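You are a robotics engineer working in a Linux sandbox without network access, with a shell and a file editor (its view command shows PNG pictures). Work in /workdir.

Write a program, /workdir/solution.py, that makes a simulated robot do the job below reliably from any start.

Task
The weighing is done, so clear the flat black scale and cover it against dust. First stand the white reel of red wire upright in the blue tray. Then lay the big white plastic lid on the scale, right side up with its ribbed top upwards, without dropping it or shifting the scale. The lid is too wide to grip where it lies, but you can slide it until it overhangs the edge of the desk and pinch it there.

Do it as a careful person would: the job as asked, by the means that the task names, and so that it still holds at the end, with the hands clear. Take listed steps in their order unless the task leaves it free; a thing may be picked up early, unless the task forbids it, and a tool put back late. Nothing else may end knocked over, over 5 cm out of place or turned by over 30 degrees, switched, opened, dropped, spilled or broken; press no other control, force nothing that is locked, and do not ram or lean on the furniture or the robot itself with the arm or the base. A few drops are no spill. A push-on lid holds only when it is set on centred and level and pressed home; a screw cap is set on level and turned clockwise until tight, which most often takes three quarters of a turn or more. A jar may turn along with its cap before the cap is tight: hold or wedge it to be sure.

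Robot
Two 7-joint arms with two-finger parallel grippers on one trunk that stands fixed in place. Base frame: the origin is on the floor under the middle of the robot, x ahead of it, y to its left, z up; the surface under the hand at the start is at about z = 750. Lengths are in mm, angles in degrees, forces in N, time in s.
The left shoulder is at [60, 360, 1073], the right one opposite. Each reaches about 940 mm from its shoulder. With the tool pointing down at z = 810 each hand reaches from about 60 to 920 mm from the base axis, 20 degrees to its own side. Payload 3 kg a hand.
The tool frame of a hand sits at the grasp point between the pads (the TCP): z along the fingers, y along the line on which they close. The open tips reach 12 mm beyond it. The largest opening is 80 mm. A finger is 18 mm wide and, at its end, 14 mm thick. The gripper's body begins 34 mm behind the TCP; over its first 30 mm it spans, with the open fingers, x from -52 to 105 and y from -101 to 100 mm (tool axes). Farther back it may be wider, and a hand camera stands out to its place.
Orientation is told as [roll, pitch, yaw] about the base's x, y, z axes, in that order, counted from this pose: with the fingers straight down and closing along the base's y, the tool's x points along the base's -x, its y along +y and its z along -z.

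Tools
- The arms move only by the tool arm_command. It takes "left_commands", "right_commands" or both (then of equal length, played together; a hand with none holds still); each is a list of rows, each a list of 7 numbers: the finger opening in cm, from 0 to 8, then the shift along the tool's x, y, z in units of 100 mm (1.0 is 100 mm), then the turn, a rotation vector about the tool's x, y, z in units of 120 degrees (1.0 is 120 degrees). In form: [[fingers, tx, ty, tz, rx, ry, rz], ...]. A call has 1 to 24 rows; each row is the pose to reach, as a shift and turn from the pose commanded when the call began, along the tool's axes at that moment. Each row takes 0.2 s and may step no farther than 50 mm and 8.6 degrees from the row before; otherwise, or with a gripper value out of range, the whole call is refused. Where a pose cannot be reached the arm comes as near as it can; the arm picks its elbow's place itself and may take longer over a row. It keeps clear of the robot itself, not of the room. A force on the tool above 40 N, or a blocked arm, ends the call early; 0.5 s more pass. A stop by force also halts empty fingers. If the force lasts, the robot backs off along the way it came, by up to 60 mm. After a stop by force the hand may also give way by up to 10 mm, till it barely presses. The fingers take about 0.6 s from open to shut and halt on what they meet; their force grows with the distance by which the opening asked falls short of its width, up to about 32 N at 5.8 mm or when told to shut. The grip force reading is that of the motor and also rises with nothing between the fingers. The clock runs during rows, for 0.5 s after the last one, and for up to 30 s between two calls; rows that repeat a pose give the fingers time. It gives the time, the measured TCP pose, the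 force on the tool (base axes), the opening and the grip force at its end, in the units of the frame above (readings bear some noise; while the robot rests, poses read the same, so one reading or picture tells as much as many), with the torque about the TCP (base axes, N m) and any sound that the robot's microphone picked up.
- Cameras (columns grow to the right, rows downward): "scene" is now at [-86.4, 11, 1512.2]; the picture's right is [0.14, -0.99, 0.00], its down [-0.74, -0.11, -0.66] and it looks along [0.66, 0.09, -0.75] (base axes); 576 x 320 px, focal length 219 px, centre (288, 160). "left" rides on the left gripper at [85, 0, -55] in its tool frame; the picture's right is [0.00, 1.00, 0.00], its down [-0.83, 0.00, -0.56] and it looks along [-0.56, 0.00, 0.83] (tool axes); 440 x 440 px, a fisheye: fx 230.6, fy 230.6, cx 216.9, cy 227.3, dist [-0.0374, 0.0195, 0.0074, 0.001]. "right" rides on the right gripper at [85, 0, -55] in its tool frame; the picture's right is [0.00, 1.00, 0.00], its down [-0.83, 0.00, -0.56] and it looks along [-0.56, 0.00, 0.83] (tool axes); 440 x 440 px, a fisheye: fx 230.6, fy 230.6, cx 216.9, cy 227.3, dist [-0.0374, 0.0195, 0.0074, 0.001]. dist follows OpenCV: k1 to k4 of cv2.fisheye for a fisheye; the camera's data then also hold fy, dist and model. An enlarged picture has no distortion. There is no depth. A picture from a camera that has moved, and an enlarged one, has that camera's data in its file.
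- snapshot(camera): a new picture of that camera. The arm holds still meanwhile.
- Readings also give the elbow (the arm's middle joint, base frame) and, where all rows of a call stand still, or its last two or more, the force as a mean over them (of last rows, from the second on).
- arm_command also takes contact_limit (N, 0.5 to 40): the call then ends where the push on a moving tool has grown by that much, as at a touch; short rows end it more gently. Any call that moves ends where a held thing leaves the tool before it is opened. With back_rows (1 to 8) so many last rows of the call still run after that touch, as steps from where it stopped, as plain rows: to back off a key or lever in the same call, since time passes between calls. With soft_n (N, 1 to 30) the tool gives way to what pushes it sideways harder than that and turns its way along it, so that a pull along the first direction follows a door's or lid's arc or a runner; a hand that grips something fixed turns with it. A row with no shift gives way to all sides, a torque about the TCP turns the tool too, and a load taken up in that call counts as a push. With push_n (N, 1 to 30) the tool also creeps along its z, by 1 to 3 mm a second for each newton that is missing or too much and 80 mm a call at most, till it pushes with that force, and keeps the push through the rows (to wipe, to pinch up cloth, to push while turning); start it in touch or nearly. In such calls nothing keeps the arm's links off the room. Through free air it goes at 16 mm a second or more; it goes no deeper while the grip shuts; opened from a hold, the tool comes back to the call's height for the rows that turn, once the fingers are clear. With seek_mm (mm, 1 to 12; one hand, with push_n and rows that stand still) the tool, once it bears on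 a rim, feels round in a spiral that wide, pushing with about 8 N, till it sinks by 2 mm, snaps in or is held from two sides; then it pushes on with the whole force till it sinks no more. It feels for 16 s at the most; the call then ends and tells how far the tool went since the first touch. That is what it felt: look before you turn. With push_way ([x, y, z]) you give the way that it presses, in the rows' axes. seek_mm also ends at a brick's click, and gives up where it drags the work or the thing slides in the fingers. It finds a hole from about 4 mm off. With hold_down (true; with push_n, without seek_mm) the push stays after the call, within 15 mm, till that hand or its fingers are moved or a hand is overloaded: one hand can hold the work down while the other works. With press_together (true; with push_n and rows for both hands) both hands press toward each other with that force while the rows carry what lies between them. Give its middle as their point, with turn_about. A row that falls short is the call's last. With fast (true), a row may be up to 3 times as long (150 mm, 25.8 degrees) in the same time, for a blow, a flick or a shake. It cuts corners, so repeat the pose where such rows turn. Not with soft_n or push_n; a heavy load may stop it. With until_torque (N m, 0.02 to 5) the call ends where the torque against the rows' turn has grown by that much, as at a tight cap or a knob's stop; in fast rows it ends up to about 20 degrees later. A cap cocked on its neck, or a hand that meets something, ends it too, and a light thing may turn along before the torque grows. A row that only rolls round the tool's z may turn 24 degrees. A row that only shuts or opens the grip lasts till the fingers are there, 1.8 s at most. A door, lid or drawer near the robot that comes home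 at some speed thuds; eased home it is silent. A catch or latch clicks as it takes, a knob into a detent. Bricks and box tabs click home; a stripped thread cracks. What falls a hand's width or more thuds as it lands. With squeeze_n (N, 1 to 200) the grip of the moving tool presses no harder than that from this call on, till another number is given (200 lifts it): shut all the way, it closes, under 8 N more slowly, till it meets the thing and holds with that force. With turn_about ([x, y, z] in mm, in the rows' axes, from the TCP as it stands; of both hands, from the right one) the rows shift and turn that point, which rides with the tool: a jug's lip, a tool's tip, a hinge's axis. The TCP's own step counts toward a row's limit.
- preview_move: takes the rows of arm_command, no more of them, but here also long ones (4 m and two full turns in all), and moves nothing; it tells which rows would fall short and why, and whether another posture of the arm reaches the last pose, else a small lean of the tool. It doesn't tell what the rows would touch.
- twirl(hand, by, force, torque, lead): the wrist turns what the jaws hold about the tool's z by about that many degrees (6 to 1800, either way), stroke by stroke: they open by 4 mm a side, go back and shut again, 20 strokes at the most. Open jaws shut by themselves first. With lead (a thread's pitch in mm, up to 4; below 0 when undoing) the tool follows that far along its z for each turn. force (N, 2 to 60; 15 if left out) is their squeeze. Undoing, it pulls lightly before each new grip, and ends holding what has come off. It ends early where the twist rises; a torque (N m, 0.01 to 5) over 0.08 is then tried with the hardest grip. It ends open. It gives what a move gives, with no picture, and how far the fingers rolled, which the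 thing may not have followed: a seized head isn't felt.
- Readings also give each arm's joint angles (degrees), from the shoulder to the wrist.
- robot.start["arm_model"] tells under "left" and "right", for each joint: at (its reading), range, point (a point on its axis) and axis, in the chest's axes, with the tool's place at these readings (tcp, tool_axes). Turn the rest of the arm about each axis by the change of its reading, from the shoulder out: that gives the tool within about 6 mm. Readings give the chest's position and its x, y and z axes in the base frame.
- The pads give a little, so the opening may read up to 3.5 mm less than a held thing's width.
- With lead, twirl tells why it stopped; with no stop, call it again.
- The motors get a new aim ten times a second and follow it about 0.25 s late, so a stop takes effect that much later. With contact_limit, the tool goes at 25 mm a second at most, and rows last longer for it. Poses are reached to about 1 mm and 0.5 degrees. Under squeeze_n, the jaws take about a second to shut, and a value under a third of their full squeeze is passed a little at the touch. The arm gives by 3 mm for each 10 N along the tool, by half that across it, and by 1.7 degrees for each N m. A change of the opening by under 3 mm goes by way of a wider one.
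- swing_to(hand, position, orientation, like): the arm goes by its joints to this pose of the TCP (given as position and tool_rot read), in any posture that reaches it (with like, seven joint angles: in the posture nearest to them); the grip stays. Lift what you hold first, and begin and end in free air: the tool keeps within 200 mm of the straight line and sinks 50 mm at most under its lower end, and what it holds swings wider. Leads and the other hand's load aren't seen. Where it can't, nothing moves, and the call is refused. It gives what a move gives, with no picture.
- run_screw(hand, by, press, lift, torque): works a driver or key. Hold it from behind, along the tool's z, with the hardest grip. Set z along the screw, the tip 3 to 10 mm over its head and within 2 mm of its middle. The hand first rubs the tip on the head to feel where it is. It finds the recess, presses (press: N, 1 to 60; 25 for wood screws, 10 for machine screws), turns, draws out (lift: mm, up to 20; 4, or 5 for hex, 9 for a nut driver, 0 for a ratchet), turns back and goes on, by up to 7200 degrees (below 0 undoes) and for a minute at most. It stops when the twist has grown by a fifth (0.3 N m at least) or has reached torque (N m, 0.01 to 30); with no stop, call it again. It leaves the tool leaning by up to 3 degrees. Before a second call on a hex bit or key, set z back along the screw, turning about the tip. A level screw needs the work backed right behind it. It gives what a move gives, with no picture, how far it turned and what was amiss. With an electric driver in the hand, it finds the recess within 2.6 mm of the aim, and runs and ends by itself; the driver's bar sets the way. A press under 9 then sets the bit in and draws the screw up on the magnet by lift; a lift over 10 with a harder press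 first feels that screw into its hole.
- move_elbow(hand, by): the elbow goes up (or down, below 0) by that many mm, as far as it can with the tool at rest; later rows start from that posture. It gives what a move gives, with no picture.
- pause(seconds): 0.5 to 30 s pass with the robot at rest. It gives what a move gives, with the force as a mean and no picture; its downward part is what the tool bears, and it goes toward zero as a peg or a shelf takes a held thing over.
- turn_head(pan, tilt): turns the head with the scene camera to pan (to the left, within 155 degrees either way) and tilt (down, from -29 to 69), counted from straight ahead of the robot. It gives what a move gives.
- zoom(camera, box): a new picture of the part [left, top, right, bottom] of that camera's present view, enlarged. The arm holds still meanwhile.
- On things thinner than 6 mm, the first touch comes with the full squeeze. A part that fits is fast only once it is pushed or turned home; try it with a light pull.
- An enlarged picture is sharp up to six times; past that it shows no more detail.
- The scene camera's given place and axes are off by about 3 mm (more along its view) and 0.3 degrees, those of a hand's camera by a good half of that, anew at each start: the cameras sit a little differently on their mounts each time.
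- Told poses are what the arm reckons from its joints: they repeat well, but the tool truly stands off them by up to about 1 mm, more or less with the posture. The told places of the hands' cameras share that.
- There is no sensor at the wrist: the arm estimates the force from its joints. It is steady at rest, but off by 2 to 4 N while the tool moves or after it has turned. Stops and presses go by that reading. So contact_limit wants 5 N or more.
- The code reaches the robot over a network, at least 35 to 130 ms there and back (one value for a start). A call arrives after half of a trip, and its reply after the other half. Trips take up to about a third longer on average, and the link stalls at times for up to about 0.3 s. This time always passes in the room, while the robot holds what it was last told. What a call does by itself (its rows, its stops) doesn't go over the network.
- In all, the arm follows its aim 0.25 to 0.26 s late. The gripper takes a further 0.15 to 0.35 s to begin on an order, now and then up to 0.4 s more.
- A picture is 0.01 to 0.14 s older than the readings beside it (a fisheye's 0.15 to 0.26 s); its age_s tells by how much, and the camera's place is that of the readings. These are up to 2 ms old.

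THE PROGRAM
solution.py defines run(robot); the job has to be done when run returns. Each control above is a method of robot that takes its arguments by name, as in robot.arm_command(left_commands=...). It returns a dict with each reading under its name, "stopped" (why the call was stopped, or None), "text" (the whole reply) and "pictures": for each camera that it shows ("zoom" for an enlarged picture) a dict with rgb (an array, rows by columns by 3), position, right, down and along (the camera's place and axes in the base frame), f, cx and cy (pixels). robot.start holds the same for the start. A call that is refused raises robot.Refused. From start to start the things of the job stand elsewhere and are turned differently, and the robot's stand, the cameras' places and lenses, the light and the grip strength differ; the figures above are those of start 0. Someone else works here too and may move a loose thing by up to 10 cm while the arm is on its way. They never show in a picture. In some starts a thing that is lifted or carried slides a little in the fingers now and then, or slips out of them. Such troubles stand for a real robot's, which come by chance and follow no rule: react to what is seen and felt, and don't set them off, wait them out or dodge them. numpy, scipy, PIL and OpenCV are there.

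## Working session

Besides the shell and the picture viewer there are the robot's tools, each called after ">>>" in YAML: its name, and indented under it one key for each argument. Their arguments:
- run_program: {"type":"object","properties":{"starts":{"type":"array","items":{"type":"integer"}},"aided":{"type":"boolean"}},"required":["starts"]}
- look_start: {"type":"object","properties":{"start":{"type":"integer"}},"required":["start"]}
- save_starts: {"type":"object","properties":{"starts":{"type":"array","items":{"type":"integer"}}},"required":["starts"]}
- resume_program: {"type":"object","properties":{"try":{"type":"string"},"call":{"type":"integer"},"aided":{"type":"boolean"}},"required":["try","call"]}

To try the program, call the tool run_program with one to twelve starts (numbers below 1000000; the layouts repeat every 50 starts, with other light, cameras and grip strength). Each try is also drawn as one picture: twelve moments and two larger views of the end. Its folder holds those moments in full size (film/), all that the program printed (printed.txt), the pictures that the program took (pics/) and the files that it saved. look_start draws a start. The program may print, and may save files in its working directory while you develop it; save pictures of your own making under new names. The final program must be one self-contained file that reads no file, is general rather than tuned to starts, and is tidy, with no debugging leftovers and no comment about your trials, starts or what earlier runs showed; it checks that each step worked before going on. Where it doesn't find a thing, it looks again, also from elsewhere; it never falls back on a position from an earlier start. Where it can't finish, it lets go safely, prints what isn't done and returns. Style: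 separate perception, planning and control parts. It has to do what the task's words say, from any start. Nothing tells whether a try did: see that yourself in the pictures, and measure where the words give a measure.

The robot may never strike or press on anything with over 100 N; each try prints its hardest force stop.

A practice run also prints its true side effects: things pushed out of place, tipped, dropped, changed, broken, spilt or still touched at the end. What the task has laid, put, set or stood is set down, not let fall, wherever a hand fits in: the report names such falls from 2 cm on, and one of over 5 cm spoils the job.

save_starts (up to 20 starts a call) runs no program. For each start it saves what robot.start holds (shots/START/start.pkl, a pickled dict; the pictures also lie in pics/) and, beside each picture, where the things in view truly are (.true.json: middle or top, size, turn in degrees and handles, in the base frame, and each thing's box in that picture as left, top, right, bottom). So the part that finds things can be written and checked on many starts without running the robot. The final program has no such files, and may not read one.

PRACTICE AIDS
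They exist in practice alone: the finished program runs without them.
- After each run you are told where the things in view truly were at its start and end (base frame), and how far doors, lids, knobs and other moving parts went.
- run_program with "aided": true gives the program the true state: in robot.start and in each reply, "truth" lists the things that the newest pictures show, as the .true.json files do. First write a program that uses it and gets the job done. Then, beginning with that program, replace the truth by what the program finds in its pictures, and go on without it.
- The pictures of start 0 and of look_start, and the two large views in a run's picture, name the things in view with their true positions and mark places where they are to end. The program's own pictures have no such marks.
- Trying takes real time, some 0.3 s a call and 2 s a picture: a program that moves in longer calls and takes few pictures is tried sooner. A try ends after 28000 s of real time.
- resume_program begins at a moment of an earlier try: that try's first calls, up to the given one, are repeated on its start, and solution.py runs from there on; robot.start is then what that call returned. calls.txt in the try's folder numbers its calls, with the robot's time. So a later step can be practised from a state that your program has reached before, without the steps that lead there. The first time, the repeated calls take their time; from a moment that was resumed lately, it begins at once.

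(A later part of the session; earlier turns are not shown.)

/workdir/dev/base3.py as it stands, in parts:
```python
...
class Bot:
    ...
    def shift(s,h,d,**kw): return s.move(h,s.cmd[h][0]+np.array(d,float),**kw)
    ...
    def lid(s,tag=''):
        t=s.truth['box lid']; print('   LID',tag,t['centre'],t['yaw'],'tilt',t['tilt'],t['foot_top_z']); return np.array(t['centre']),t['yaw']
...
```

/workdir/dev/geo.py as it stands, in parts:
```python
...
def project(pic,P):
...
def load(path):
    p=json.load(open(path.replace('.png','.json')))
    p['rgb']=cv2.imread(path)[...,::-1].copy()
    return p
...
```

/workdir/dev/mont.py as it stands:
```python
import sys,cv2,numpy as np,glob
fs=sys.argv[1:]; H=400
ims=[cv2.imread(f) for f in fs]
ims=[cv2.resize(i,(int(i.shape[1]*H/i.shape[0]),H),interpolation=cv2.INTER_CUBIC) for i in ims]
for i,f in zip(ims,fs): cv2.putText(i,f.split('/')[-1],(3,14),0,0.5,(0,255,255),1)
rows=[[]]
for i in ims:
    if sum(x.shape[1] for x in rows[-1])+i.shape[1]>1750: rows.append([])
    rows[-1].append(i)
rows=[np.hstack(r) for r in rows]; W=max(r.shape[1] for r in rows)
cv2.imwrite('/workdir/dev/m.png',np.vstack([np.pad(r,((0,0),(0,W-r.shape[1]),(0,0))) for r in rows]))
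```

```bash
mkdir -p /workdir/src; cd /workdir; cat > dev/colors.py <<'EOF'
import sys; sys.path.insert(0,'dev')
from geo import *
def tr(s,c):
    return {x['name']:x for x in json.load(open(f'shots/{s}/pics/000_scene.true.json'))['things'] if 'centre' in x}
def at(p,P):
    uv=project(p,np.array(P,float)); u,v=int(uv[0]),int(uv[1])
    if not(3<u<437 and 3<v<437): return np.array([0,0,0])
    return np.median(p['rgb'][v-2:v+3,u-2:u+3].reshape(-1,3),0).astype(int)
for s in range(30):
    t=tr(s,'scene')
    if 'parts scale' not in t or 'box lid' not in t: continue
    sc=np.array(t['parts scale']['centre']); L=np.array(t['box lid']['centre'])
    for c in ('right',):
        p=load(f'shots/{s}/pics/000_{c}.png'); im=p['rgb'].astype(float)
        R,G,B=im[...,0],im[...,1],im[...,2]
        w=(R>1.2*G)&(G>1.1*B)&(R>40)&(R<2.2*G)
        wood=np.median(im[w],0)
        body=np.median(im[400:430,180:260].reshape(-1,3),0)
        print(s,c,'wood',wood.astype(int),'body',body.astype(int),'lid',at(p,L+[0,0,8]),'tray',at(p,sc+[280,-270,-7]),'floor',at(p,[sc[0]+50,sc[1]-680,750]), 'wood/body',np.round(wood/body,2))
EOF
python dev/colors.py; python - <<'EOF'
import json
print(json.load(open('/workdir/runs/018_start19/pics/087_zoom.json')))
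print(json.load(open('/workdir/runs/018_start19/pics/086_left.json')))
import cv2; print(cv2.imread('/workdir/runs/018_start19/pics/087_zoom.png').shape)
EOF
```

```text
0 right wood [137  93  64] body [151 142 133] lid [218 214 209] tray [ 73 119 182] floor [191 177 155] wood/body [0.91 0.65 0.48]
1 right wood [156 115  83] body [167 167 164] lid [240 247 250] tray [109 158 228] floor [186 186 176] wood/body [0.93 0.69 0.51]
2 right wood [125  85  57] body [148 144 131] lid [216 216 206] tray [ 68 115 172] floor [182 172 148] wood/body [0.84 0.59 0.44]
3 right wood [149 109  81] body [174 172 167] lid [247 247 247] tray [ 84 143 214] floor [214 207 190] wood/body [0.86 0.63 0.49]
4 right wood [136 100  72] body [140 138 133] lid [196 199 198] tray [ 91 131 189] floor [185 179 160] wood/body [0.97 0.72 0.54]
5 right wood [153 107  75] body [161 155 145] lid [239 235 231] tray [100 145 207] floor [203 191 167] wood/body [0.95 0.69 0.52]
6 right wood [139  96  65] body [144 136 126] lid [221 215 206] tray [ 93 131 182] floor [214 208 197] wood/body [0.97 0.71 0.52]
7 right wood [109  80  60] body [123 124 122] lid [185 190 194] tray [ 52  99 159] floor [158 156 145] wood/body [0.89 0.65 0.49]
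8 right wood [118  89  66] body [136 139 138] lid [190 197 204] tray [ 70 119 183] floor [169 170 160] wood/body [0.87 0.64 0.48]
9 right wood [139 100  67] body [160 154 141] lid [215 215 209] tray [ 79 126 181] floor [197 189 165] wood/body [0.87 0.65 0.48]
10 right wood [141 105  79] body [159 161 159] lid [223 229 234] tray [ 81 138 208] floor [192 190 178] wood/body [0.89 0.65 0.5 ]
11 right wood [140  97  67] body [157 154 143] lid [230 232 226] tray [ 98 145 204] floor [166 165 149] wood/body [0.89 0.63 0.47]
12 right wood [156 119  88] body [155 159 155] lid [255 255 255] tray [ 86 152 227] floor [224 225 208] wood/body [1.01 0.75 0.57]
13 right wood [142 100  73] body [150 146 139] lid [220 220 220] tray [ 71 124 192] floor [206 198 178] wood/body [0.95 0.68 0.53]
14 right wood [116  86  61] body [131 141 139] lid [206 228 235] tray [ 69 124 193] floor [175 184 172] wood/body [0.89 0.61 0.44]
15 right wood [126  90  66] body [132 134 132] lid [204 213 219] tray [ 81 128 200] floor [181 180 166] wood/body [0.95 0.67 0.5 ]
16 right wood [134  94  67] body [157 156 151] lid [232 235 235] tray [ 80 134 204] floor [193 187 169] wood/body [0.85 0.6  0.44]
17 right wood [145 103  72] body [151 142 133] lid [217 212 206] tray [ 87 130 186] floor [193 180 159] wood/body [0.96 0.73 0.54]
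18 right wood [134 101  71] body [144 148 139] lid [216 226 221] tray [ 70 127 189] floor [190 191 170] wood/body [0.93 0.68 0.51]
19 right wood [157 110  72] body [168 162 149] lid [247 247 238] tray [119 160 217] floor [159 155 135] wood/body [0.93 0.68 0.48]
20 right wood [149 104  72] body [158 149 136] lid [241 235 224] tray [ 86 137 197] floor [206 192 166] wood/body [0.94 0.7  0.53]
21 right wood [117  85  64] body [132 136 137] lid [199 210 217] tray [ 65 117 187] floor [167 168 158] wood/body [0.89 0.62 0.47]
22 right wood [127  91  69] body [143 144 145] lid [205 211 219] tray [ 69 120 193] floor [182 179 169] wood/body [0.89 0.63 0.48]
23 right wood [134  92  65] body [140 135 128] lid [218 217 214] tray [ 77 124 188] floor [193 183 162] wood/body [0.96 0.68 0.51]
24 right wood [132 100  72] body [155 165 165] lid [218 240 249] tray [ 82 141 217] floor [193 203 191] wood/body [0.85 0.61 0.44]
25 right wood [122  90  62] body [130 130 123] lid [194 201 199] tray [ 74 120 177] floor [169 167 151] wood/body [0.94 0.69 0.5 ]
26 right wood [133  90  62] body [149 137 122] lid [249 242 230] tray [ 78 130 189] floor [212 196 169] wood/body [0.89 0.66 0.51]
27 right wood [130  94  68] body [146 150 145] lid [215 224 225] tray [ 89 139 202] floor [158 165 153] wood/body [0.89 0.63 0.47]
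28 right wood [147 111  82] body [148 147 140] lid [245 247 247] tray [ 76 134 202] floor [212 207 189] wood/body [0.99 0.76 0.59]
29 right wood [144 107  79] body [138 136 131] lid [221 225 228] tray [ 81 132 199] floor [187 182 168] wood/body [1.04 0.79 0.6 ]
{'position': [434.7, 217.8, 1136.0], 'right': [-0.021, 0.9997, 0.0137], 'down': [0.8341, 0.01, 0.5516], 'along': [0.5512, 0.023, -0.834], 'f': 342.6, 'cx': 135.7, 'cy': 401.1, 'age_s': 0.171}
{'position': [434.8, 217.8, 1136.0], 'right': [-0.0211, 0.9997, 0.0137], 'down': [0.8341, 0.01, 0.5515], 'along': [0.5511, 0.023, -0.8341], 'f': 230.6, 'cx': 216.9, 'cy': 227.3, 'fy': 230.6, 'dist': [-0.0374, 0.0195, 0.0074, 0.001], 'model': 'fisheye', 'age_s': 0.16}
(440, 440, 3)
```

```bash
cd /workdir; ls runs/014_start19/pics runs/013_start9/pics | tr '\n' ' '; python dev/mont.py $(ls runs/014_start19/pics/*right.png | head -6) $(ls runs/014_start19/pics/*left.png | head -2)
```

```text
runs/013_start9/pics: 000_left.json 000_left.png 000_right.json 000_right.png 000_scene.json 000_scene.png 003_scene.json 003_scene.png 006_right.json 006_right.png 007_scene.json 007_scene.png 009_right.json 009_right.png 011_right.json 011_right.png 015_right.json 015_right.png 018_right.json 018_right.png 024_right.json 024_right.png  runs/014_start19/pics: 000_left.json 000_left.png 000_right.json 000_right.png 000_scene.json 000_scene.png 003_scene.json 003_scene.png 006_right.json 006_right.png 008_right.json 008_right.png 010_right.json 010_right.png 014_right.json 014_right.png 017_right.json 017_right.png 023_right.json 023_right.png 039_left.json 039_left.png 042_left.json 042_left.png 050_left.json 050_left.png 059_left.json 059_left.png 061_left.json 061_left.png 069_left.json 069_left.png 074_left.json 074_left.png 075_scene.json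 075_scene.png 
```

View /workdir/dev/m.png

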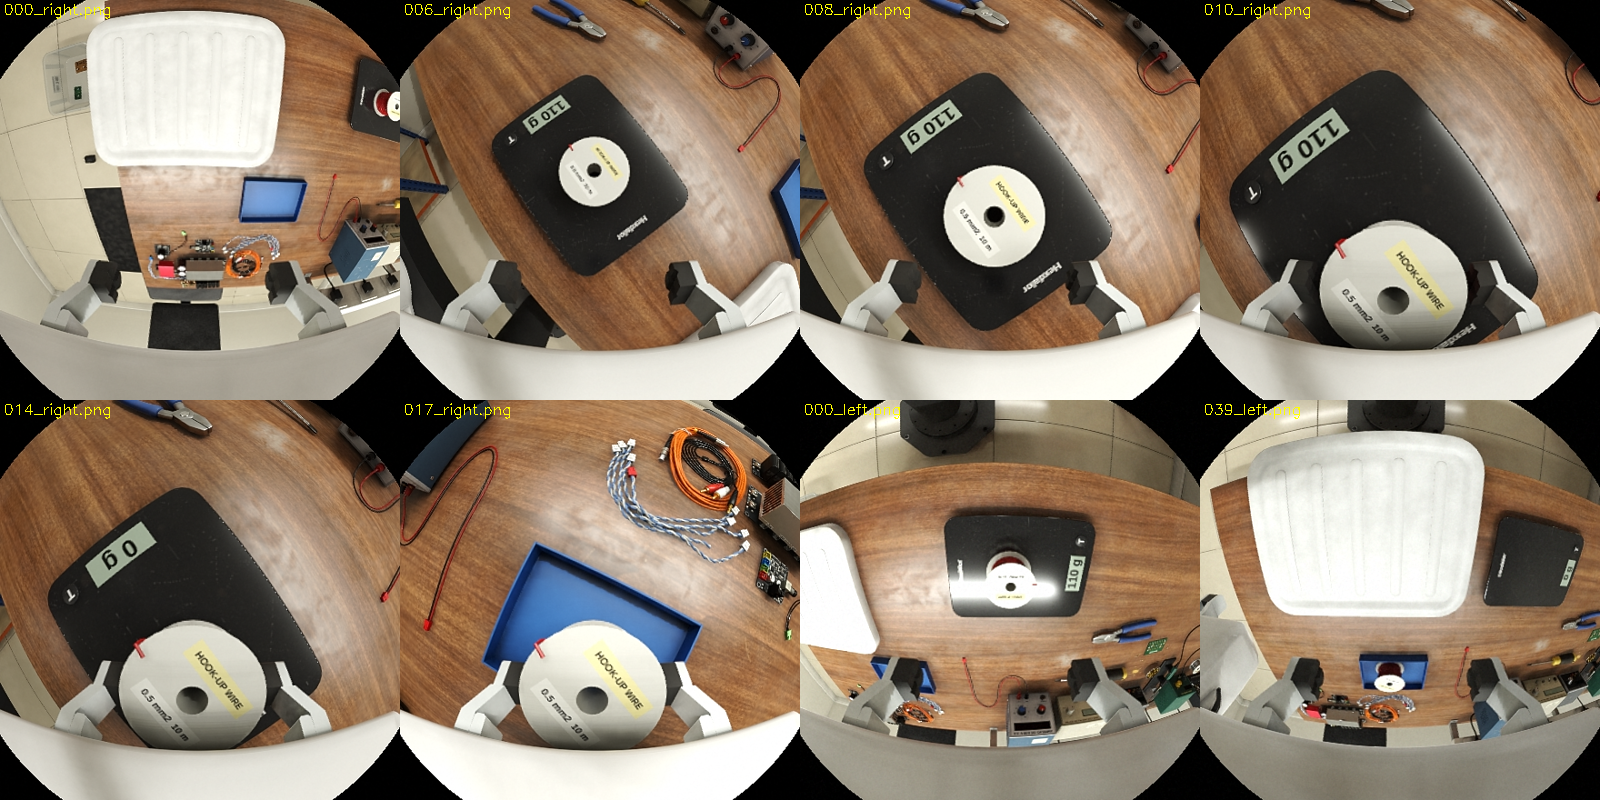

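```bash
cd /workdir; cat > src/a_head.py <<'EOF'
"""Stand the wire reel in the blue tray, then cover the scale with the big lid.

Lengths are in mm and angles in degrees, in the robot's base frame.
"""
from dataclasses import dataclass
from typing import Callable

import cv2
import numpy as np
from scipy.spatial.transform import Rotation

DESK_Z = 750.0
UP = np.array([0.0, 0.0, 1.0])


# =============================================================================
# Geometry
# =============================================================================

def about_z(degrees):
    return Rotation.from_euler("z", degrees, degrees=True).as_matrix()


def heading(degrees):
    """The level unit vector at this angle from the base's x."""
    return about_z(degrees)[:, 0]


def bearing(vector):
    return float(np.degrees(np.arctan2(vector[1], vector[0])))


def wrap(angle, period):
    return (angle + period / 2) % period - period / 2


def level_distance(a, b):
    return float(np.linalg.norm(np.subtract(a[:2], b[:2])))


@dataclass(frozen=True)
class Pose:
    """A hand's TCP, or the middle of a thing's foot with x along its length."""
    position: np.ndarray
    rotation: np.ndarray

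    @staticmethod
    def level(x, y, z, yaw=0.0):
        return Pose(np.array([x, y, z], float), about_z(yaw))

    @property
    def yaw(self):
        return bearing(self.rotation[:, 0])

    @property
    def tilt(self):
        return float(np.degrees(np.arccos(np.clip(self.rotation[2, 2], -1, 1))))

    def to_base(self, points):
        return np.asarray(points, float) @ self.rotation.T + self.position

    def to_local(self, points):
        return (np.asarray(points, float) - self.position) @ self.rotation

    def shifted(self, by):
        return Pose(self.position + by, self.rotation)

    def at_height(self, z):
        return self.shifted(UP * (z - self.position[2]))

    def turned(self, rotation, pivot):
        return Pose(pivot + rotation @ (self.position - pivot), rotation @ self.rotation)

    def carried(self, start, end):
        """Where this pose goes when it rides on a frame that moves from start to end."""
        return Pose(end.to_base(start.to_local(self.position)),
                    end.rotation @ start.rotation.T @ self.rotation)

    def turn_to(self, other):
        """The rotation vector from this pose to the other, in this pose's axes."""
        return Rotation.from_matrix(self.rotation.T @ other.rotation).as_rotvec(degrees=True)

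    def towards(self, other, share):
        turn = Rotation.from_rotvec(self.turn_to(other) * share, degrees=True).as_matrix()
        return Pose(self.position + (other.position - self.position) * share,
                    self.rotation @ turn)


EOF
cat > src/b_perception.py <<'EOF'
# =============================================================================
# Perception
# =============================================================================

WOOD_COLOUR = np.array([0.62, 0.43, 0.30], np.float32)  # where the lid's white is 1
HAND_CAMERA_PLACE = np.array([85.0, 0.0, -55.0])        # in the tool frame
HAND_CAMERA_AXES = np.array([[0.0, 1.0, 0.0], [-0.83, 0.0, -0.56], [-0.56, 0.0, 0.83]])


def whiteness(rgb):
    return 2 * rgb.min(axis=-1) - rgb.max(axis=-1)


def blueness(rgb):
    return np.minimum(rgb[..., 2] - rgb[..., 0], 0.25)


def blackness(rgb):
    """High on the glossy black scale, its highlight included, and low on wood."""
    return rgb[..., 2] - rgb[..., 0] - 0.5 * np.minimum(rgb[..., 0], 0.6)


def brownness(rgb):
    return (rgb[..., 0] - rgb[..., 1]) / (rgb[..., 0] + 0.1) * 2


@dataclass(frozen=True)
class Shape:
    """A thing whose plan is a rectangle with round corners."""
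    length: float
    width: float
    corner: float
    wall: tuple          # (inset, height) along the side wall, from the foot up
    feature: Callable    # a picture measure that is higher on the thing than around it

    @property
    def height(self):
        return self.wall[-1][1]

    def outline(self, spacing=4.0):
        """Points round the plan and their outward normals, in the thing's own frame."""
        core = np.array([self.length, self.width, 0.0]) / 2 - [self.corner, self.corner, 0.0]
        corners = core * [[1, 1, 0], [-1, 1, 0], [-1, -1, 0], [1, -1, 0]]
        arc_count = max(2, int(np.pi / 2 * self.corner / spacing))
        points, normals = [], []
        for i, centre in enumerate(corners):
            for k in range(arc_count):
                normals.append(heading(90 * (i + (k + 0.5) / arc_count)))
                points.append(centre + self.corner * normals[-1])
            side = corners[(i + 1) % 4] - centre
            count = int(np.linalg.norm(side) / spacing)
            for k in range(count):
                normals.append(heading(90 * (i + 1)))
                points.append(centre + side * (k + 0.5) / count + self.corner * normals[-1])
        return np.array(points), np.array(normals)

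    def silhouette(self, pose, eye):
        """The points of the wall that bound the thing as seen from eye, and their normals."""
        points, normals = self.outline(min(4.0, self.width / 30))
        rings = np.array([points - inset * normals + z * UP for inset, z in self.wall])
        sight = rings - pose.to_local(eye)
        outward = (sight * normals).sum(axis=-1) / np.maximum(-sight[..., 2], 1.0)
        chosen = rings[outward.argmax(axis=0), np.arange(len(points))]
        return pose.to_base(chosen), normals @ pose.rotation.T

    def distance(self, pose, points):
        """How far points lie outside the plan; below 0 inside it."""
        core = np.array([self.length, self.width]) / 2 - self.corner
        over = np.abs(pose.to_local(points)[..., :2]) - core
        outside = np.linalg.norm(np.maximum(over, 0), axis=-1)
        return outside + np.minimum(over.max(axis=-1), 0) - self.corner

    def extent(self, pose, direction):
        """How far the plan reaches from its middle along a level direction."""
        along = np.abs(direction @ pose.rotation)[:2]
        return float(along @ (np.array([self.length, self.width]) / 2 - self.corner) + self.corner)


LID = Shape(360, 300, 45, ((0, 0), (0, 16), (5, 23.5)), whiteness)
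SCALE = Shape(220, 170, 20, ((0, 4), (0, 18)), blackness)
TRAY = Shape(150, 110, 2, ((0, 0), (0, 22)), blueness)
REEL = Shape(66, 66, 33, ((0, 46),), whiteness)


class View:
    """One picture, with its colours referred to the desk's wood."""

    def __init__(self, picture, opening=None):
        self.picture = picture
        self.opening = opening  # of the fingers in front of a hand camera
        self.eye = np.array(picture["position"], float)
        self.axes = np.array([picture[name] for name in ("right", "down", "along")], float)
        self.rgb = self._balanced(np.asarray(picture["rgb"], np.float32))
        self._features = {}

    @staticmethod
    def _balanced(rgb):
        rgb = cv2.GaussianBlur(rgb, (0, 0), 0.7)
        red, green, blue = np.moveaxis(rgb, -1, 0)
        wood = (red > 1.2 * green) & (red < 2.2 * green) & (green > 1.1 * blue) & (red > 40)
        if wood.mean() < 0.02:
            return rgb / np.percentile(rgb, 95)
        return rgb * (WOOD_COLOUR / np.median(rgb[wood], axis=0))

    def _rays(self, points):
        return (points - self.eye) @ self.axes.T

    def pixels(self, points):
        picture = self.picture
        x, y, z = np.moveaxis(self._rays(points), -1, 0)
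        if picture.get("model") == "fisheye":
            radius = np.hypot(x, y) + 1e-9
            angle = np.arctan2(radius, z)
            bend = sum(k * angle ** (2 * i + 2) for i, k in enumerate(picture["dist"]))
            scale = angle * (1 + bend) / radius
        else:
            scale = 1 / np.maximum(z, 1e-3)
        return np.stack([picture["f"] * x * scale + picture["cx"],
                         picture.get("fy", picture["f"]) * y * scale + picture["cy"]], axis=-1)

    def sees(self, points):
        """Which points fall in the picture and are not behind the camera's own hand."""
        u, v = np.moveaxis(self.pixels(points), -1, 0)
        rows, columns = self.rgb.shape[:2]
        seen = (u > 2) & (u < columns - 2) & (v > 2) & (v < rows - 2)
        if self.opening is None:
            return seen
        rays = self._rays(points)
        seen &= rays[..., 2] > np.cos(np.radians(61)) * np.linalg.norm(rays, axis=-1)
        in_tool = rays @ HAND_CAMERA_AXES
        to_fingers = (10 - HAND_CAMERA_PLACE[0]) / np.minimum(in_tool[..., 0], -1e-6)
        across = np.abs(in_tool[..., 1] * to_fingers)
        ahead = HAND_CAMERA_PLACE[2] + in_tool[..., 2] * to_fingers
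        gap = self.opening / 2
        finger = (ahead < 18) & (across > gap - 8) & (across < gap + 45) & (to_fingers < 1)
        return seen & ~finger & (ahead > -22)

    def sample(self, feature, points):
        """A picture measure at a two-dimensional array of points."""
        if feature not in self._features:
            self._features[feature] = feature(self.rgb).astype(np.float32)
        uv = (self.pixels(points) - 0.5).astype(np.float32)
        return cv2.remap(self._features[feature], uv[..., 0], uv[..., 1], cv2.INTER_LINEAR,
                         borderMode=cv2.BORDER_REPLICATE)

    def edges(self, feature, points, normals, reach):
        """Where the measure falls most steeply along each normal, within reach of its point.

        Gives the offsets, the falls, a pixel's size there and which points are in sight.
        """
        tangents = np.cross(UP, normals)
        here = self.pixels(points)
        out, along = self.pixels(points + normals) - here, self.pixels(points + tangents) - here
        area = np.abs(out[:, 0] * along[:, 1] - out[:, 1] * along[:, 0])
        pixel = np.linalg.norm(along, axis=1) / np.maximum(area, 1e-3)
        span = np.maximum(reach, 2.5 * pixel)
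        offsets = np.linspace(-1, 1, 41) * span[:, None]

        def line(shift):
            return points[:, None] + (offsets + shift[:, None])[..., None] * normals[:, None]

        inner, outer = line(-1.2 * pixel), line(1.2 * pixel)
        fall = self.sample(feature, inner) - self.sample(feature, outer)
        peak = offsets[np.arange(len(points)), fall.argmax(axis=1)]
        strongest = fall.max(axis=1)
        near = np.abs(offsets - peak[:, None]) <= np.maximum(2 * pixel, span / 15)[:, None]
        weights = np.maximum(fall - 0.6 * strongest[:, None], 0) * near + 1e-9
        seen = self.sees(inner[:, 0]) & self.sees(points) & self.sees(outer[:, -1])
        return (offsets * weights).sum(axis=1) / weights.sum(axis=1), strongest, pixel, seen


@dataclass(frozen=True)
class Sighting:
    pose: Pose
    seen: float     # the share of the outline that is in sight
    support: float  # the share of that which lies on an edge of the picture
    spread: float   # how far, for each pixel of error, the pose could be off


SLIDES = (0, 1, 5)            # the freedoms of a fit: shifts along x, y, z, turns about them
SHIFTS = (0, 1, 2)
HINGES = (0, 1, 3, 4, 5)
LEAST_FALL = 0.06


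def robust_solve(rows, targets, weights, scale):
    """Least squares that gives up on rows which miss by much more than scale."""
    solution = np.zeros(rows.shape[1])
    for loosening in (4, 2, 1, 1, 1):
        kept = weights / (1 + ((targets - rows @ solution) / (scale * loosening)) ** 2) ** 2
        normal = rows.T @ (rows * kept[:, None]) + 1e-3 * np.eye(rows.shape[1])
        solution = np.linalg.solve(normal, rows.T @ (kept * targets))
    return solution, normal


def fit_outline(views, shape, pose, freedoms=SLIDES, pivot=None, reaches=(14, 9, 5, 3, 3)):
    """Moves a guessed pose until the shape's silhouette lies on the pictures' edges."""
    lever = shape.length / 2
    hinge = np.zeros(3) if pivot is None else pose.to_local(pivot)
    freedoms = list(freedoms)
    for reach in reaches:
        pivot = pose.to_base(hinge)
        parts = []
        for view in views:
            points, normals = shape.silhouette(pose, view.eye)
            offset, fall, pixel, seen = view.edges(shape.feature, points, normals, reach)
            across = np.cross(points - view.eye, np.cross(pose.rotation[:, 2], normals))
            across /= (across * normals).sum(axis=1, keepdims=True)
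            rows = np.hstack([across, np.cross(points - pivot, across) / lever])
            parts.append((rows[:, freedoms], offset, fall, pixel, seen))
        rows, offset, fall, pixel, seen = (np.concatenate(part) for part in zip(*parts))
        usable = seen & (fall > LEAST_FALL)
        noise = np.maximum(pixel, 0.8)
        weights = usable * np.clip(fall / (3 * LEAST_FALL), 0, 1) / noise ** 2
        solution, normal = robust_solve(rows, offset, weights, np.maximum(noise, reach / 4))
        step = np.zeros(6)
        step[freedoms] = np.clip(solution, -reach, reach)
        pose = pose.turned(Rotation.from_rotvec(step[3:] / lever).as_matrix(), pivot)
        pose = pose.shifted(step[:3])
    on_edge = usable & (np.abs(offset - rows @ solution) < np.maximum(1.2 * pixel, 2.0))
    return Sighting(pose, float(seen.reshape(len(views), -1).any(axis=0).mean()),
                    float(on_edge.sum() / max(seen.sum(), 1)),
                    float(np.linalg.eigvalsh(normal)[0] ** -0.5))


def candidates(view, shape, foot_z, middle, radius, count=4):
    """Level poses near middle at which the shape's outline matches the picture best."""
    cell = 2.0 if shape.length < 100 else 4.0
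    half = int((shape.length + shape.width) / 2.6 / cell) + 2
    steps = np.arange(-half - int(radius / cell), half + int(radius / cell) + 1) * cell
    x, y = np.meshgrid(middle[0] + steps, middle[1] + steps, indexing="ij")
    plane = np.stack([x, y, np.full_like(x, foot_z + np.mean([z for _, z in shape.wall]))], -1)
    seen = cv2.erode(view.sees(plane).astype(np.float32), np.ones((5, 5)))
    slopes = np.array(np.gradient(cv2.GaussianBlur(view.sample(shape.feature, plane), (0, 0), 1.3)))
    slopes *= seen / (np.linalg.norm(slopes, axis=0) + 0.03)

    points, normals = shape.outline(cell)
    yaws = [0.0] if shape.length == 2 * shape.corner else np.arange(0, 180, 600 / shape.length)
    best, best_yaw = np.full(x.shape, -1.0), np.zeros(x.shape)
    for yaw in yaws:
        turn = about_z(yaw)
        i, j = (np.rint(points @ turn.T / cell).astype(int)[:, :2] + half).T
        score = np.zeros(x.shape, np.float32)
        for axis in (0, 1):
            template = np.zeros((2 * half + 1, 2 * half + 1), np.float32)
            np.add.at(template, (i, j), -(normals @ turn.T)[:, axis] / len(points))
            score += cv2.filter2D(slopes[axis], -1, template, borderType=cv2.BORDER_CONSTANT)
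        best_yaw[score > best] = yaw
        best = np.maximum(best, score)

    best[np.hypot(x - middle[0], y - middle[1]) > radius] = -1
    found = []
    for _ in range(count):
        at = np.unravel_index(best.argmax(), best.shape)
        found.append(Pose.level(x[at], y[at], foot_z, best_yaw[at]))
        best[np.hypot(x - x[at], y - y[at]) < shape.width / 8] = -1
    return found


EOF
cat > dev/t1.py <<'EOF'
import sys,time,json,pickle,numpy as np
exec(open('src/a_head.py').read()+open('src/b_perception.py').read())
def tr(s):
    t={}
    for c in ('scene','left','right'):
        t.update({x['name']:x for x in json.load(open(f'shots/{s}/pics/000_{c}.true.json'))['things'] if 'centre' in x})
    return t
name,cam=sys.argv[1:3]
shape,tn,z={'lid':(LID,'box lid',750),'scale':(SCALE,'parts scale',750),'tray':(TRAY,'blue board tray',750),'reel':(REEL,'red wire reel',768)}[name]
for s in range(30):
    st=pickle.load(open(f'shots/{s}/start.pkl','rb')); t=tr(s)
    v=View(st['pictures'][cam],None if cam=='scene' else 80); t0=time.time()
    mid=t['parts scale']['centre'] if name=='reel' else (650,0)
    cs=candidates(v,shape,z,mid,200 if name=='reel' else 480)
    fs=[fit_outline([v],shape,c,(0,1) if name=='reel' else SLIDES) for c in cs]
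    k=int(np.argmax([f.support*f.seen for f in fs])); f=fs[k]
    T=t[tn]; ty=T['yaw']+(90 if name=='scale' else 0)
    others=[g.support for g in fs if level_distance(g.pose.position,f.pose.position)>8]
    print(s,k,np.round(f.pose.position[:2]-T['centre'][:2],1),round(wrap(f.pose.yaw-ty,180),1),'seen %.2f sup %.2f spread %.2f'%(f.seen,f.support,f.spread),'others',np.round(others,2),'%.1fs'%(time.time()-t0))
EOF
python dev/t1.py lid right; python dev/t1.py scale left
```

```text
0 0 [ 3.5 -2.1] -0.1 seen 0.86 sup 0.63 spread 0.42 others [0.46 0.19 0.58] 1.6s
1 0 [ 4.8 -1.5] -0.0 seen 0.65 sup 0.94 spread 0.35 others [0.15 0.64 0.39] 1.6s
2 0 [1.8 0.6] 0.1 seen 1.00 sup 1.00 spread 0.31 others [0.48 0.43 0.42] 1.6s
3 0 [ 3.8 -1. ] -0.2 seen 1.00 sup 0.76 spread 0.36 others [0.42 0.41 0.4 ] 1.8s
4 0 [2.8 2.3] -0.4 seen 0.61 sup 0.76 spread 0.37 others [0.1  0.17 0.65] 1.8s
5 0 [2.4 2.4] 0.1 seen 0.68 sup 0.76 spread 0.37 others [0.13 0.35 0.15] 1.6s
6 0 [1.5 2.3] 0.1 seen 0.67 sup 0.76 spread 0.36 others [0.19 0.6  0.23] 1.6s
7 0 [0.4 0. ] 0.6 seen 0.95 sup 0.81 spread 0.41 others [0.43 0.44 0.42] 1.5s
8 0 [-0.8  1.8] 0.7 seen 1.00 sup 0.52 spread 0.43 others [0.28 0.43 0.42] 1.6s
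9 0 [ 4.5 -3.3] -0.0 seen 1.00 sup 0.50 spread 0.34 others [0.43 0.41 0.19] 2.0s
10 2 [36.  22.7] -89.9 seen 0.94 sup 0.41 spread 0.52 others [0.36 0.27 0.18] 1.5s
11 0 [2.2 0.7] 0.9 seen 0.92 sup 0.87 spread 0.42 others [0.43 0.23 0.37] 1.5s
12 0 [3.8 2.2] 0.3 seen 0.97 sup 0.82 spread 0.37 others [0.41 0.44 0.47] 1.6s
13 0 [ 3.1 -1.9] -0.4 seen 0.90 sup 0.53 spread 0.35 others [0.33 0.4  0.4 ] 1.8s
14 0 [1.4 2.8] 0.0 seen 1.00 sup 0.56 spread 0.38 others [0.43 0.43 0.25] 1.7s
15 0 [ 3.5 -0.3] -0.1 seen 0.84 sup 0.94 spread 0.35 others [0.42 0.47 0.82] 1.5s
16 0 [1.1 0.5] -0.0 seen 1.00 sup 0.57 spread 0.39 others [0.43 0.41 0.23] 1.8s
17 0 [1.9 0.9] 0.4 seen 0.73 sup 0.76 spread 0.34 others [0.15 0.62 0.29] 1.6s
18 0 [1.5 3.6] 0.2 seen 1.00 sup 1.00 spread 0.30 others [0.43 0.42 0.41] 1.6s
19 0 [ 2.6 -0.6] -0.2 seen 1.00 sup 0.53 spread 0.48 others [0.46 0.42 0.56] 1.6s
20 0 [ 3.8 -1.2] 0.4 seen 1.00 sup 0.97 spread 0.32 others [0.45 0.47 0.46] 1.7s
21 0 [0.5 0.9] 0.5 seen 0.98 sup 0.95 spread 0.32 others [0.4  0.42 0.55] 1.7s
22 0 [5.1 3.2] 0.3 seen 1.00 sup 0.55 spread 0.54 others [0.35 0.26 0.38] 1.6s
23 0 [1.9 1. ] -0.2 seen 1.00 sup 0.86 spread 0.35 others [0.33 0.34 0.58] 1.6s
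24 0 [-4.2 -3.3] -0.0 seen 1.00 sup 0.49 spread 0.36 others [0.45 0.42 0.21] 2.1s
25 0 [ 3.7 -1.3] -0.3 seen 0.89 sup 0.59 spread 0.40 others [0.21 0.37 0.5 ] 2.1s
26 0 [-0.2 -0.5] 0.1 seen 0.93 sup 0.83 spread 0.32 others [0.49 0.47 0.4 ] 1.9s
27 0 [1.8 1.5] -0.6 seen 1.00 sup 0.43 spread 0.52 others [0.42 0.39 0.19] 2.2s
28 1 [0.3 4. ] -0.5 seen 0.97 sup 0.90 spread 0.33 others [0.44 0.45] 2.1s
29 0 [-2.3 -1.3] -0.2 seen 1.00 sup 0.50 spread 0.38 others [0.42 0.41 0.31] 2.1s
0 0 [-11.4  -2.4] -0.3 seen 1.00 sup 0.62 spread 0.50 others [0.57 0.4 ] 0.9s
1 0 [-9.3  1.7] -0.2 seen 1.00 sup 0.64 spread 0.39 others [0.47 0.31] 0.9s
2 0 [-0.8 -1.3] -0.2 seen 1.00 sup 0.72 spread 0.45 others [0.62 0.29 0.45] 0.9s
3 0 [-10.   -1.8] -0.1 seen 1.00 sup 0.49 spread 0.49 others [0.31] 0.8s
4 0 [-4.5  1.5] 1.0 seen 1.00 sup 0.65 spread 0.50 others [0.36 0.45 0.57] 0.6s
5 0 [-7.3 -0.3] 0.3 seen 1.00 sup 0.62 spread 0.50 others [0.42] 0.6s
6 0 [-9.6 -1.4] -0.1 seen 1.00 sup 0.65 spread 0.43 others [0.52 0.42] 0.6s
7 0 [-6.7 -0. ] -0.1 seen 1.00 sup 0.54 spread 0.51 others [0.49 0.3  0.37] 0.6s
8 0 [-8.4 -1.5] 0.1 seen 1.00 sup 0.57 spread 0.44 others [0.31 0.5 ] 0.6s
9 2 [-5.8  6. ] -0.0 seen 1.00 sup 0.65 spread 0.52 others [0.38] 0.6s
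10 0 [-12.7   0.2] -0.2 seen 1.00 sup 0.53 spread 0.57 others [0.47 0.34 0.41] 0.6s
11 0 [-0.8 -0.2] 0.0 seen 1.00 sup 0.75 spread 0.41 others [0.24 0.32 0.46] 0.6s
12 0 [-4.5 -0.6] -0.1 seen 1.00 sup 0.72 spread 0.41 others [0.39 0.49 0.38] 0.6s
13 0 [-12.   -0.9] -0.2 seen 1.00 sup 0.54 spread 0.45 others [0.38] 0.6s
14 0 [-10.1  -1.5] 0.1 seen 1.00 sup 0.48 spread 0.43 others [0.29 0.24 0.49] 0.6s
15 0 [-13.1  -0.1] 0.1 seen 1.00 sup 0.60 spread 0.53 others [0.56 0.45 0.29] 0.6s
16 0 [-7.5 -2.7] 0.2 seen 1.00 sup 0.63 spread 0.41 others [0.38] 0.6s
17 0 [-6.5  0.6] 0.2 seen 1.00 sup 0.65 spread 0.41 others [0.49 0.31] 0.6s
18 0 [ 2.4 -2.3] -0.4 seen 1.00 sup 0.68 spread 0.40 others [0.48 0.46 0.35] 0.6s
19 0 [-11.6  -2.7] -0.4 seen 1.00 sup 0.51 spread 0.42 others [0.4 0.3] 0.6s
20 0 [-10.5   1.8] 0.2 seen 1.00 sup 0.61 spread 0.47 others [0.51] 0.6s
21 0 [-9.7 -1.2] -0.2 seen 1.00 sup 0.59 spread 0.49 others [0.56 0.48] 0.6s
22 0 [-8.4 -0.7] -0.1 seen 1.00 sup 0.60 spread 0.42 others [0.32 0.38] 0.6s
23 0 [-7.7 -1.4] -0.0 seen 1.00 sup 0.63 spread 0.43 others [0.52 0.31] 0.6s
24 0 [-7.5  0.5] -0.3 seen 1.00 sup 0.64 spread 0.44 others [0.38] 0.6s
25 1 [-8.9 -0.2] -0.1 seen 1.00 sup 0.57 spread 0.45 others [0.43 0.33] 0.7s
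26 0 [-1.  1.] 0.3 seen 1.00 sup 0.62 spread 0.77 others [0.47 0.21] 0.6s
27 0 [-9.2 -0.7] 0.1 seen 1.00 sup 0.63 spread 0.49 others [0.31 0.39] 0.7s
28 0 [-13.2  -0.2] -0.2 seen 1.00 sup 0.55 spread 0.46 others [0.24 0.32] 0.7s
29 0 [-8.9 -2. ] 1.6 seen 1.00 sup 0.42 spread 0.60 others [0.25 0.39] 0.6s
```

```bash
cd /workdir; cat > dev/t2.py <<'EOF'
import sys,time,json,pickle,numpy as np
exec(open('src/a_head.py').read()+open('src/b_perception.py').read())
exec(open('dev/t1.py').read().split('name,cam')[0].split('read())\n')[1])
def panel(s,cam,shape,tn,zz,dy=0,W=220,res=0.6):
    st=pickle.load(open(f'shots/{s}/start.pkl','rb')); T=tr(s)[tn]
    v=View(st['pictures'][cam],80); P=Pose.level(*T['centre'][:2],750,T['yaw']+dy)
    a=np.arange(-W,W,res); X,Y=np.meshgrid(T['centre'][0]+a,T['centre'][1]+a,indexing='ij')
    uv=(v.pixels(np.stack([X,Y,X*0+zz],-1))-.5).astype(np.float32)
    im=(np.clip(cv2.remap(v.rgb,uv[...,0],uv[...,1],cv2.INTER_CUBIC)*.9,0,1)*255).astype(np.uint8)
    pts,n=shape.silhouette(P,v.eye); pts=v.eye+(pts-v.eye)*((zz-v.eye[2])/(pts[:,2]-v.eye[2]))[:,None]
    for p in pts: cv2.circle(im,(int((p[1]-Y[0,0])/res),int((p[0]-X[0,0])/res)),1,(0,255,0),-1)
    return im
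r1=np.hstack([panel(s,'right',LID,'box lid',765,W=230,res=0.8) for s in (9,10,22)])
r2=np.hstack([panel(s,'left',SCALE,'parts scale',768,90,W=138,res=0.48) for s in (0,11,28)])
cv2.imwrite('dev/m.png',np.vstack([r1[:,:1725],r2[:,:1725]])[...,::-1])
EOF
python dev/t2.py
```

```text
(no output)
```

View /workdir/dev/m.png

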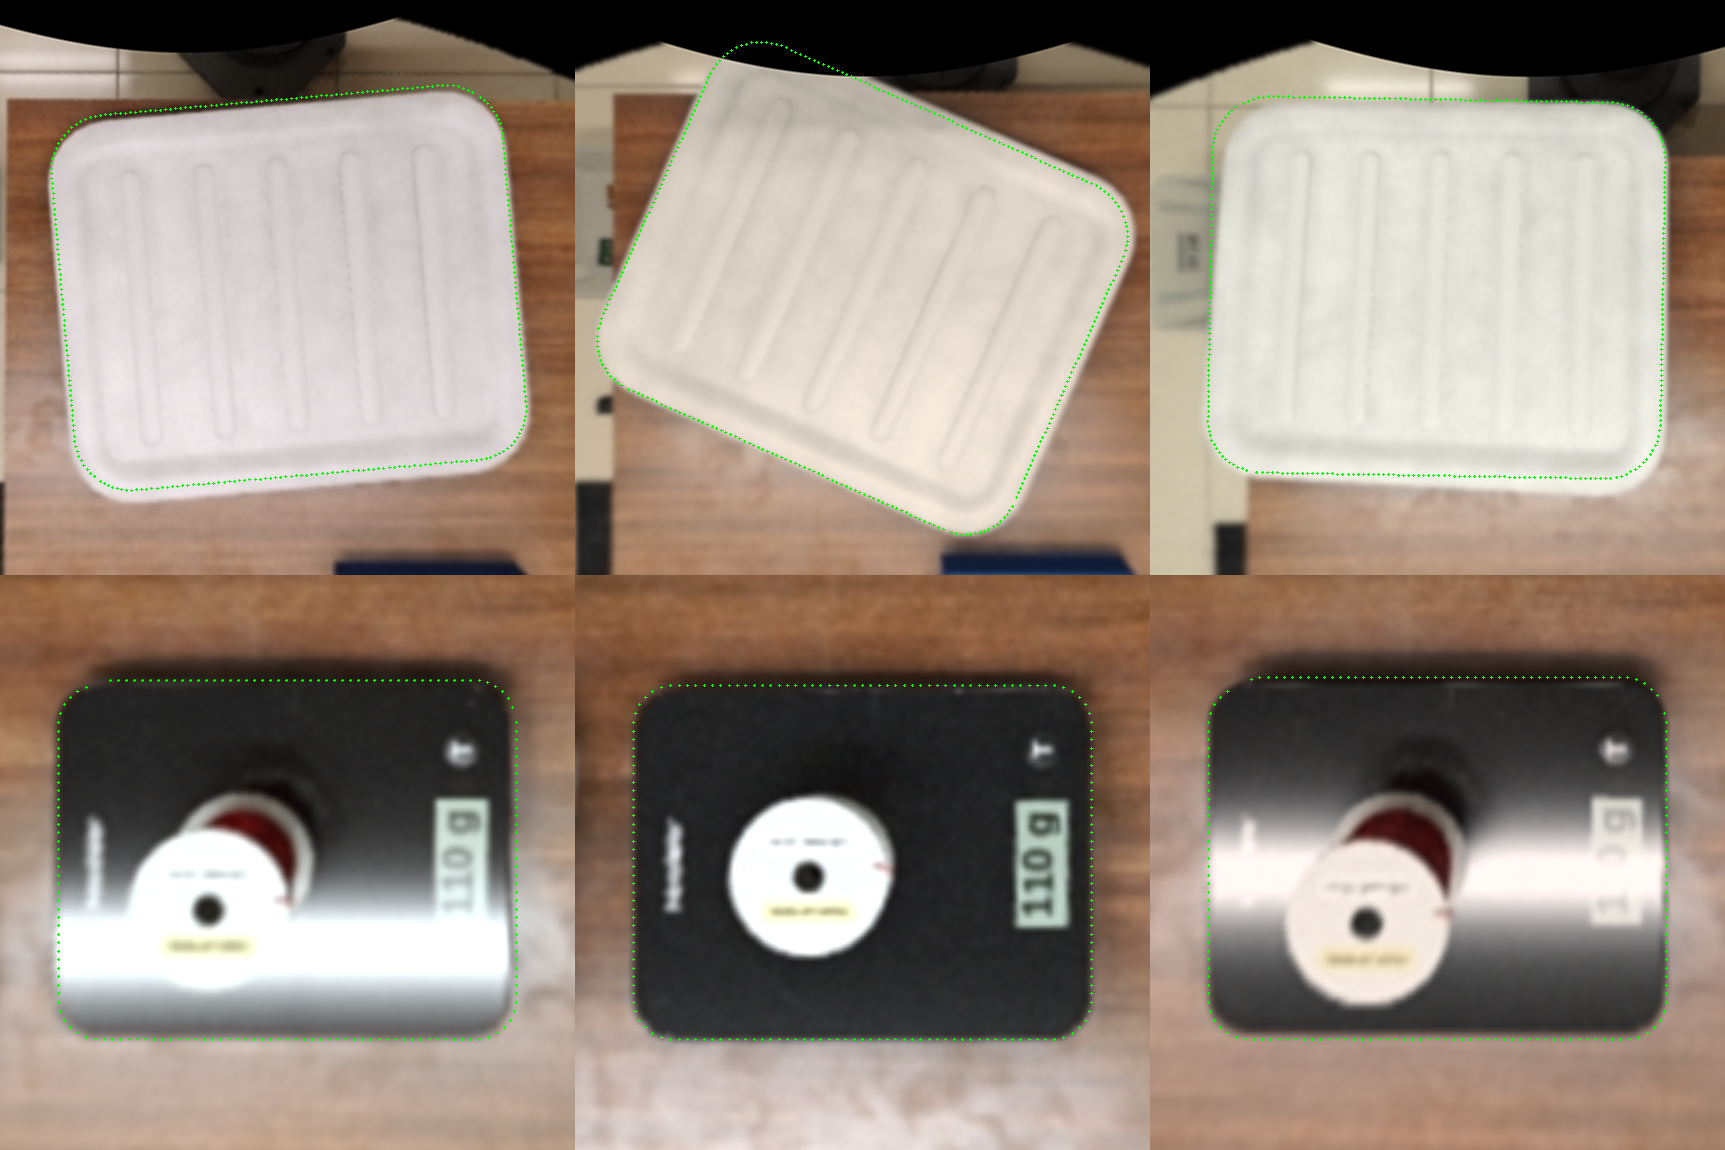

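```bash
cd /workdir; cat > dev/t3.py <<'EOF'
import sys,time,json,pickle,numpy as np
exec(open('src/a_head.py').read()+open('src/b_perception.py').read())
exec(open('dev/t1.py').read().split('name,cam')[0].split('read())\n')[1])
S=Shape(360,300,45,((0,12),),whiteness)
im=np.full((1000,1700,3),255,np.uint8)
D=[]
for s in range(30):
    st=pickle.load(open(f'shots/{s}/start.pkl','rb')); T=tr(s)['box lid']
    for cam in ('right',):
        v=View(st['pictures'][cam],80); P=Pose.level(*T['centre'][:2],750,T['yaw'])
        pts,n=S.silhouette(P,v.eye)
        off,fall,px,seen=v.edges(whiteness,pts,n,25)
        tan=((pts-v.eye)*n).sum(1)/(v.eye[2]-pts[:,2])
        for i in np.where(seen&(fall>0.2))[0]: D.append((s,i,tan[i],off[i]))
D=np.array(D); N=len(pts); np.save('dev/D.npy',D)
for s,i,t,o in D:
    c=tuple(int(x) for x in cv2.applyColorMap(np.uint8([[np.clip((t+.5)/1.6,0,1)*255]]),cv2.COLORMAP_JET)[0,0])
    cv2.circle(im,(int(i/N*1700),int(250-o*10)),1,c,-1)
    c=tuple(int(x) for x in cv2.applyColorMap(np.uint8([[i/N*255]]),cv2.COLORMAP_HSV)[0,0])
    cv2.circle(im,(int(700+t*700),int(750-o*10)),1,c,-1)
for y in (250,750):
    for k in (-10,0,10): cv2.line(im,(0,y+k*10),(1700,y+k*10),(0,0,0),1)
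for t in (-.5,0,.5,1): cv2.line(im,(int(700+t*700),520),(int(700+t*700),1000),(0,0,0),1)
p,n=S.outline()
for i in range(1,N):
    st=lambda k: abs(abs(n[k]).max()-1)<1e-9
    if st(i)!=st(i-1): cv2.line(im,(int(i/N*1700),0),(int(i/N*1700),500),(0,0,0),1)
cv2.imwrite('dev/m.png',im)
EOF
python dev/t3.py
```

```text
(no output)
```

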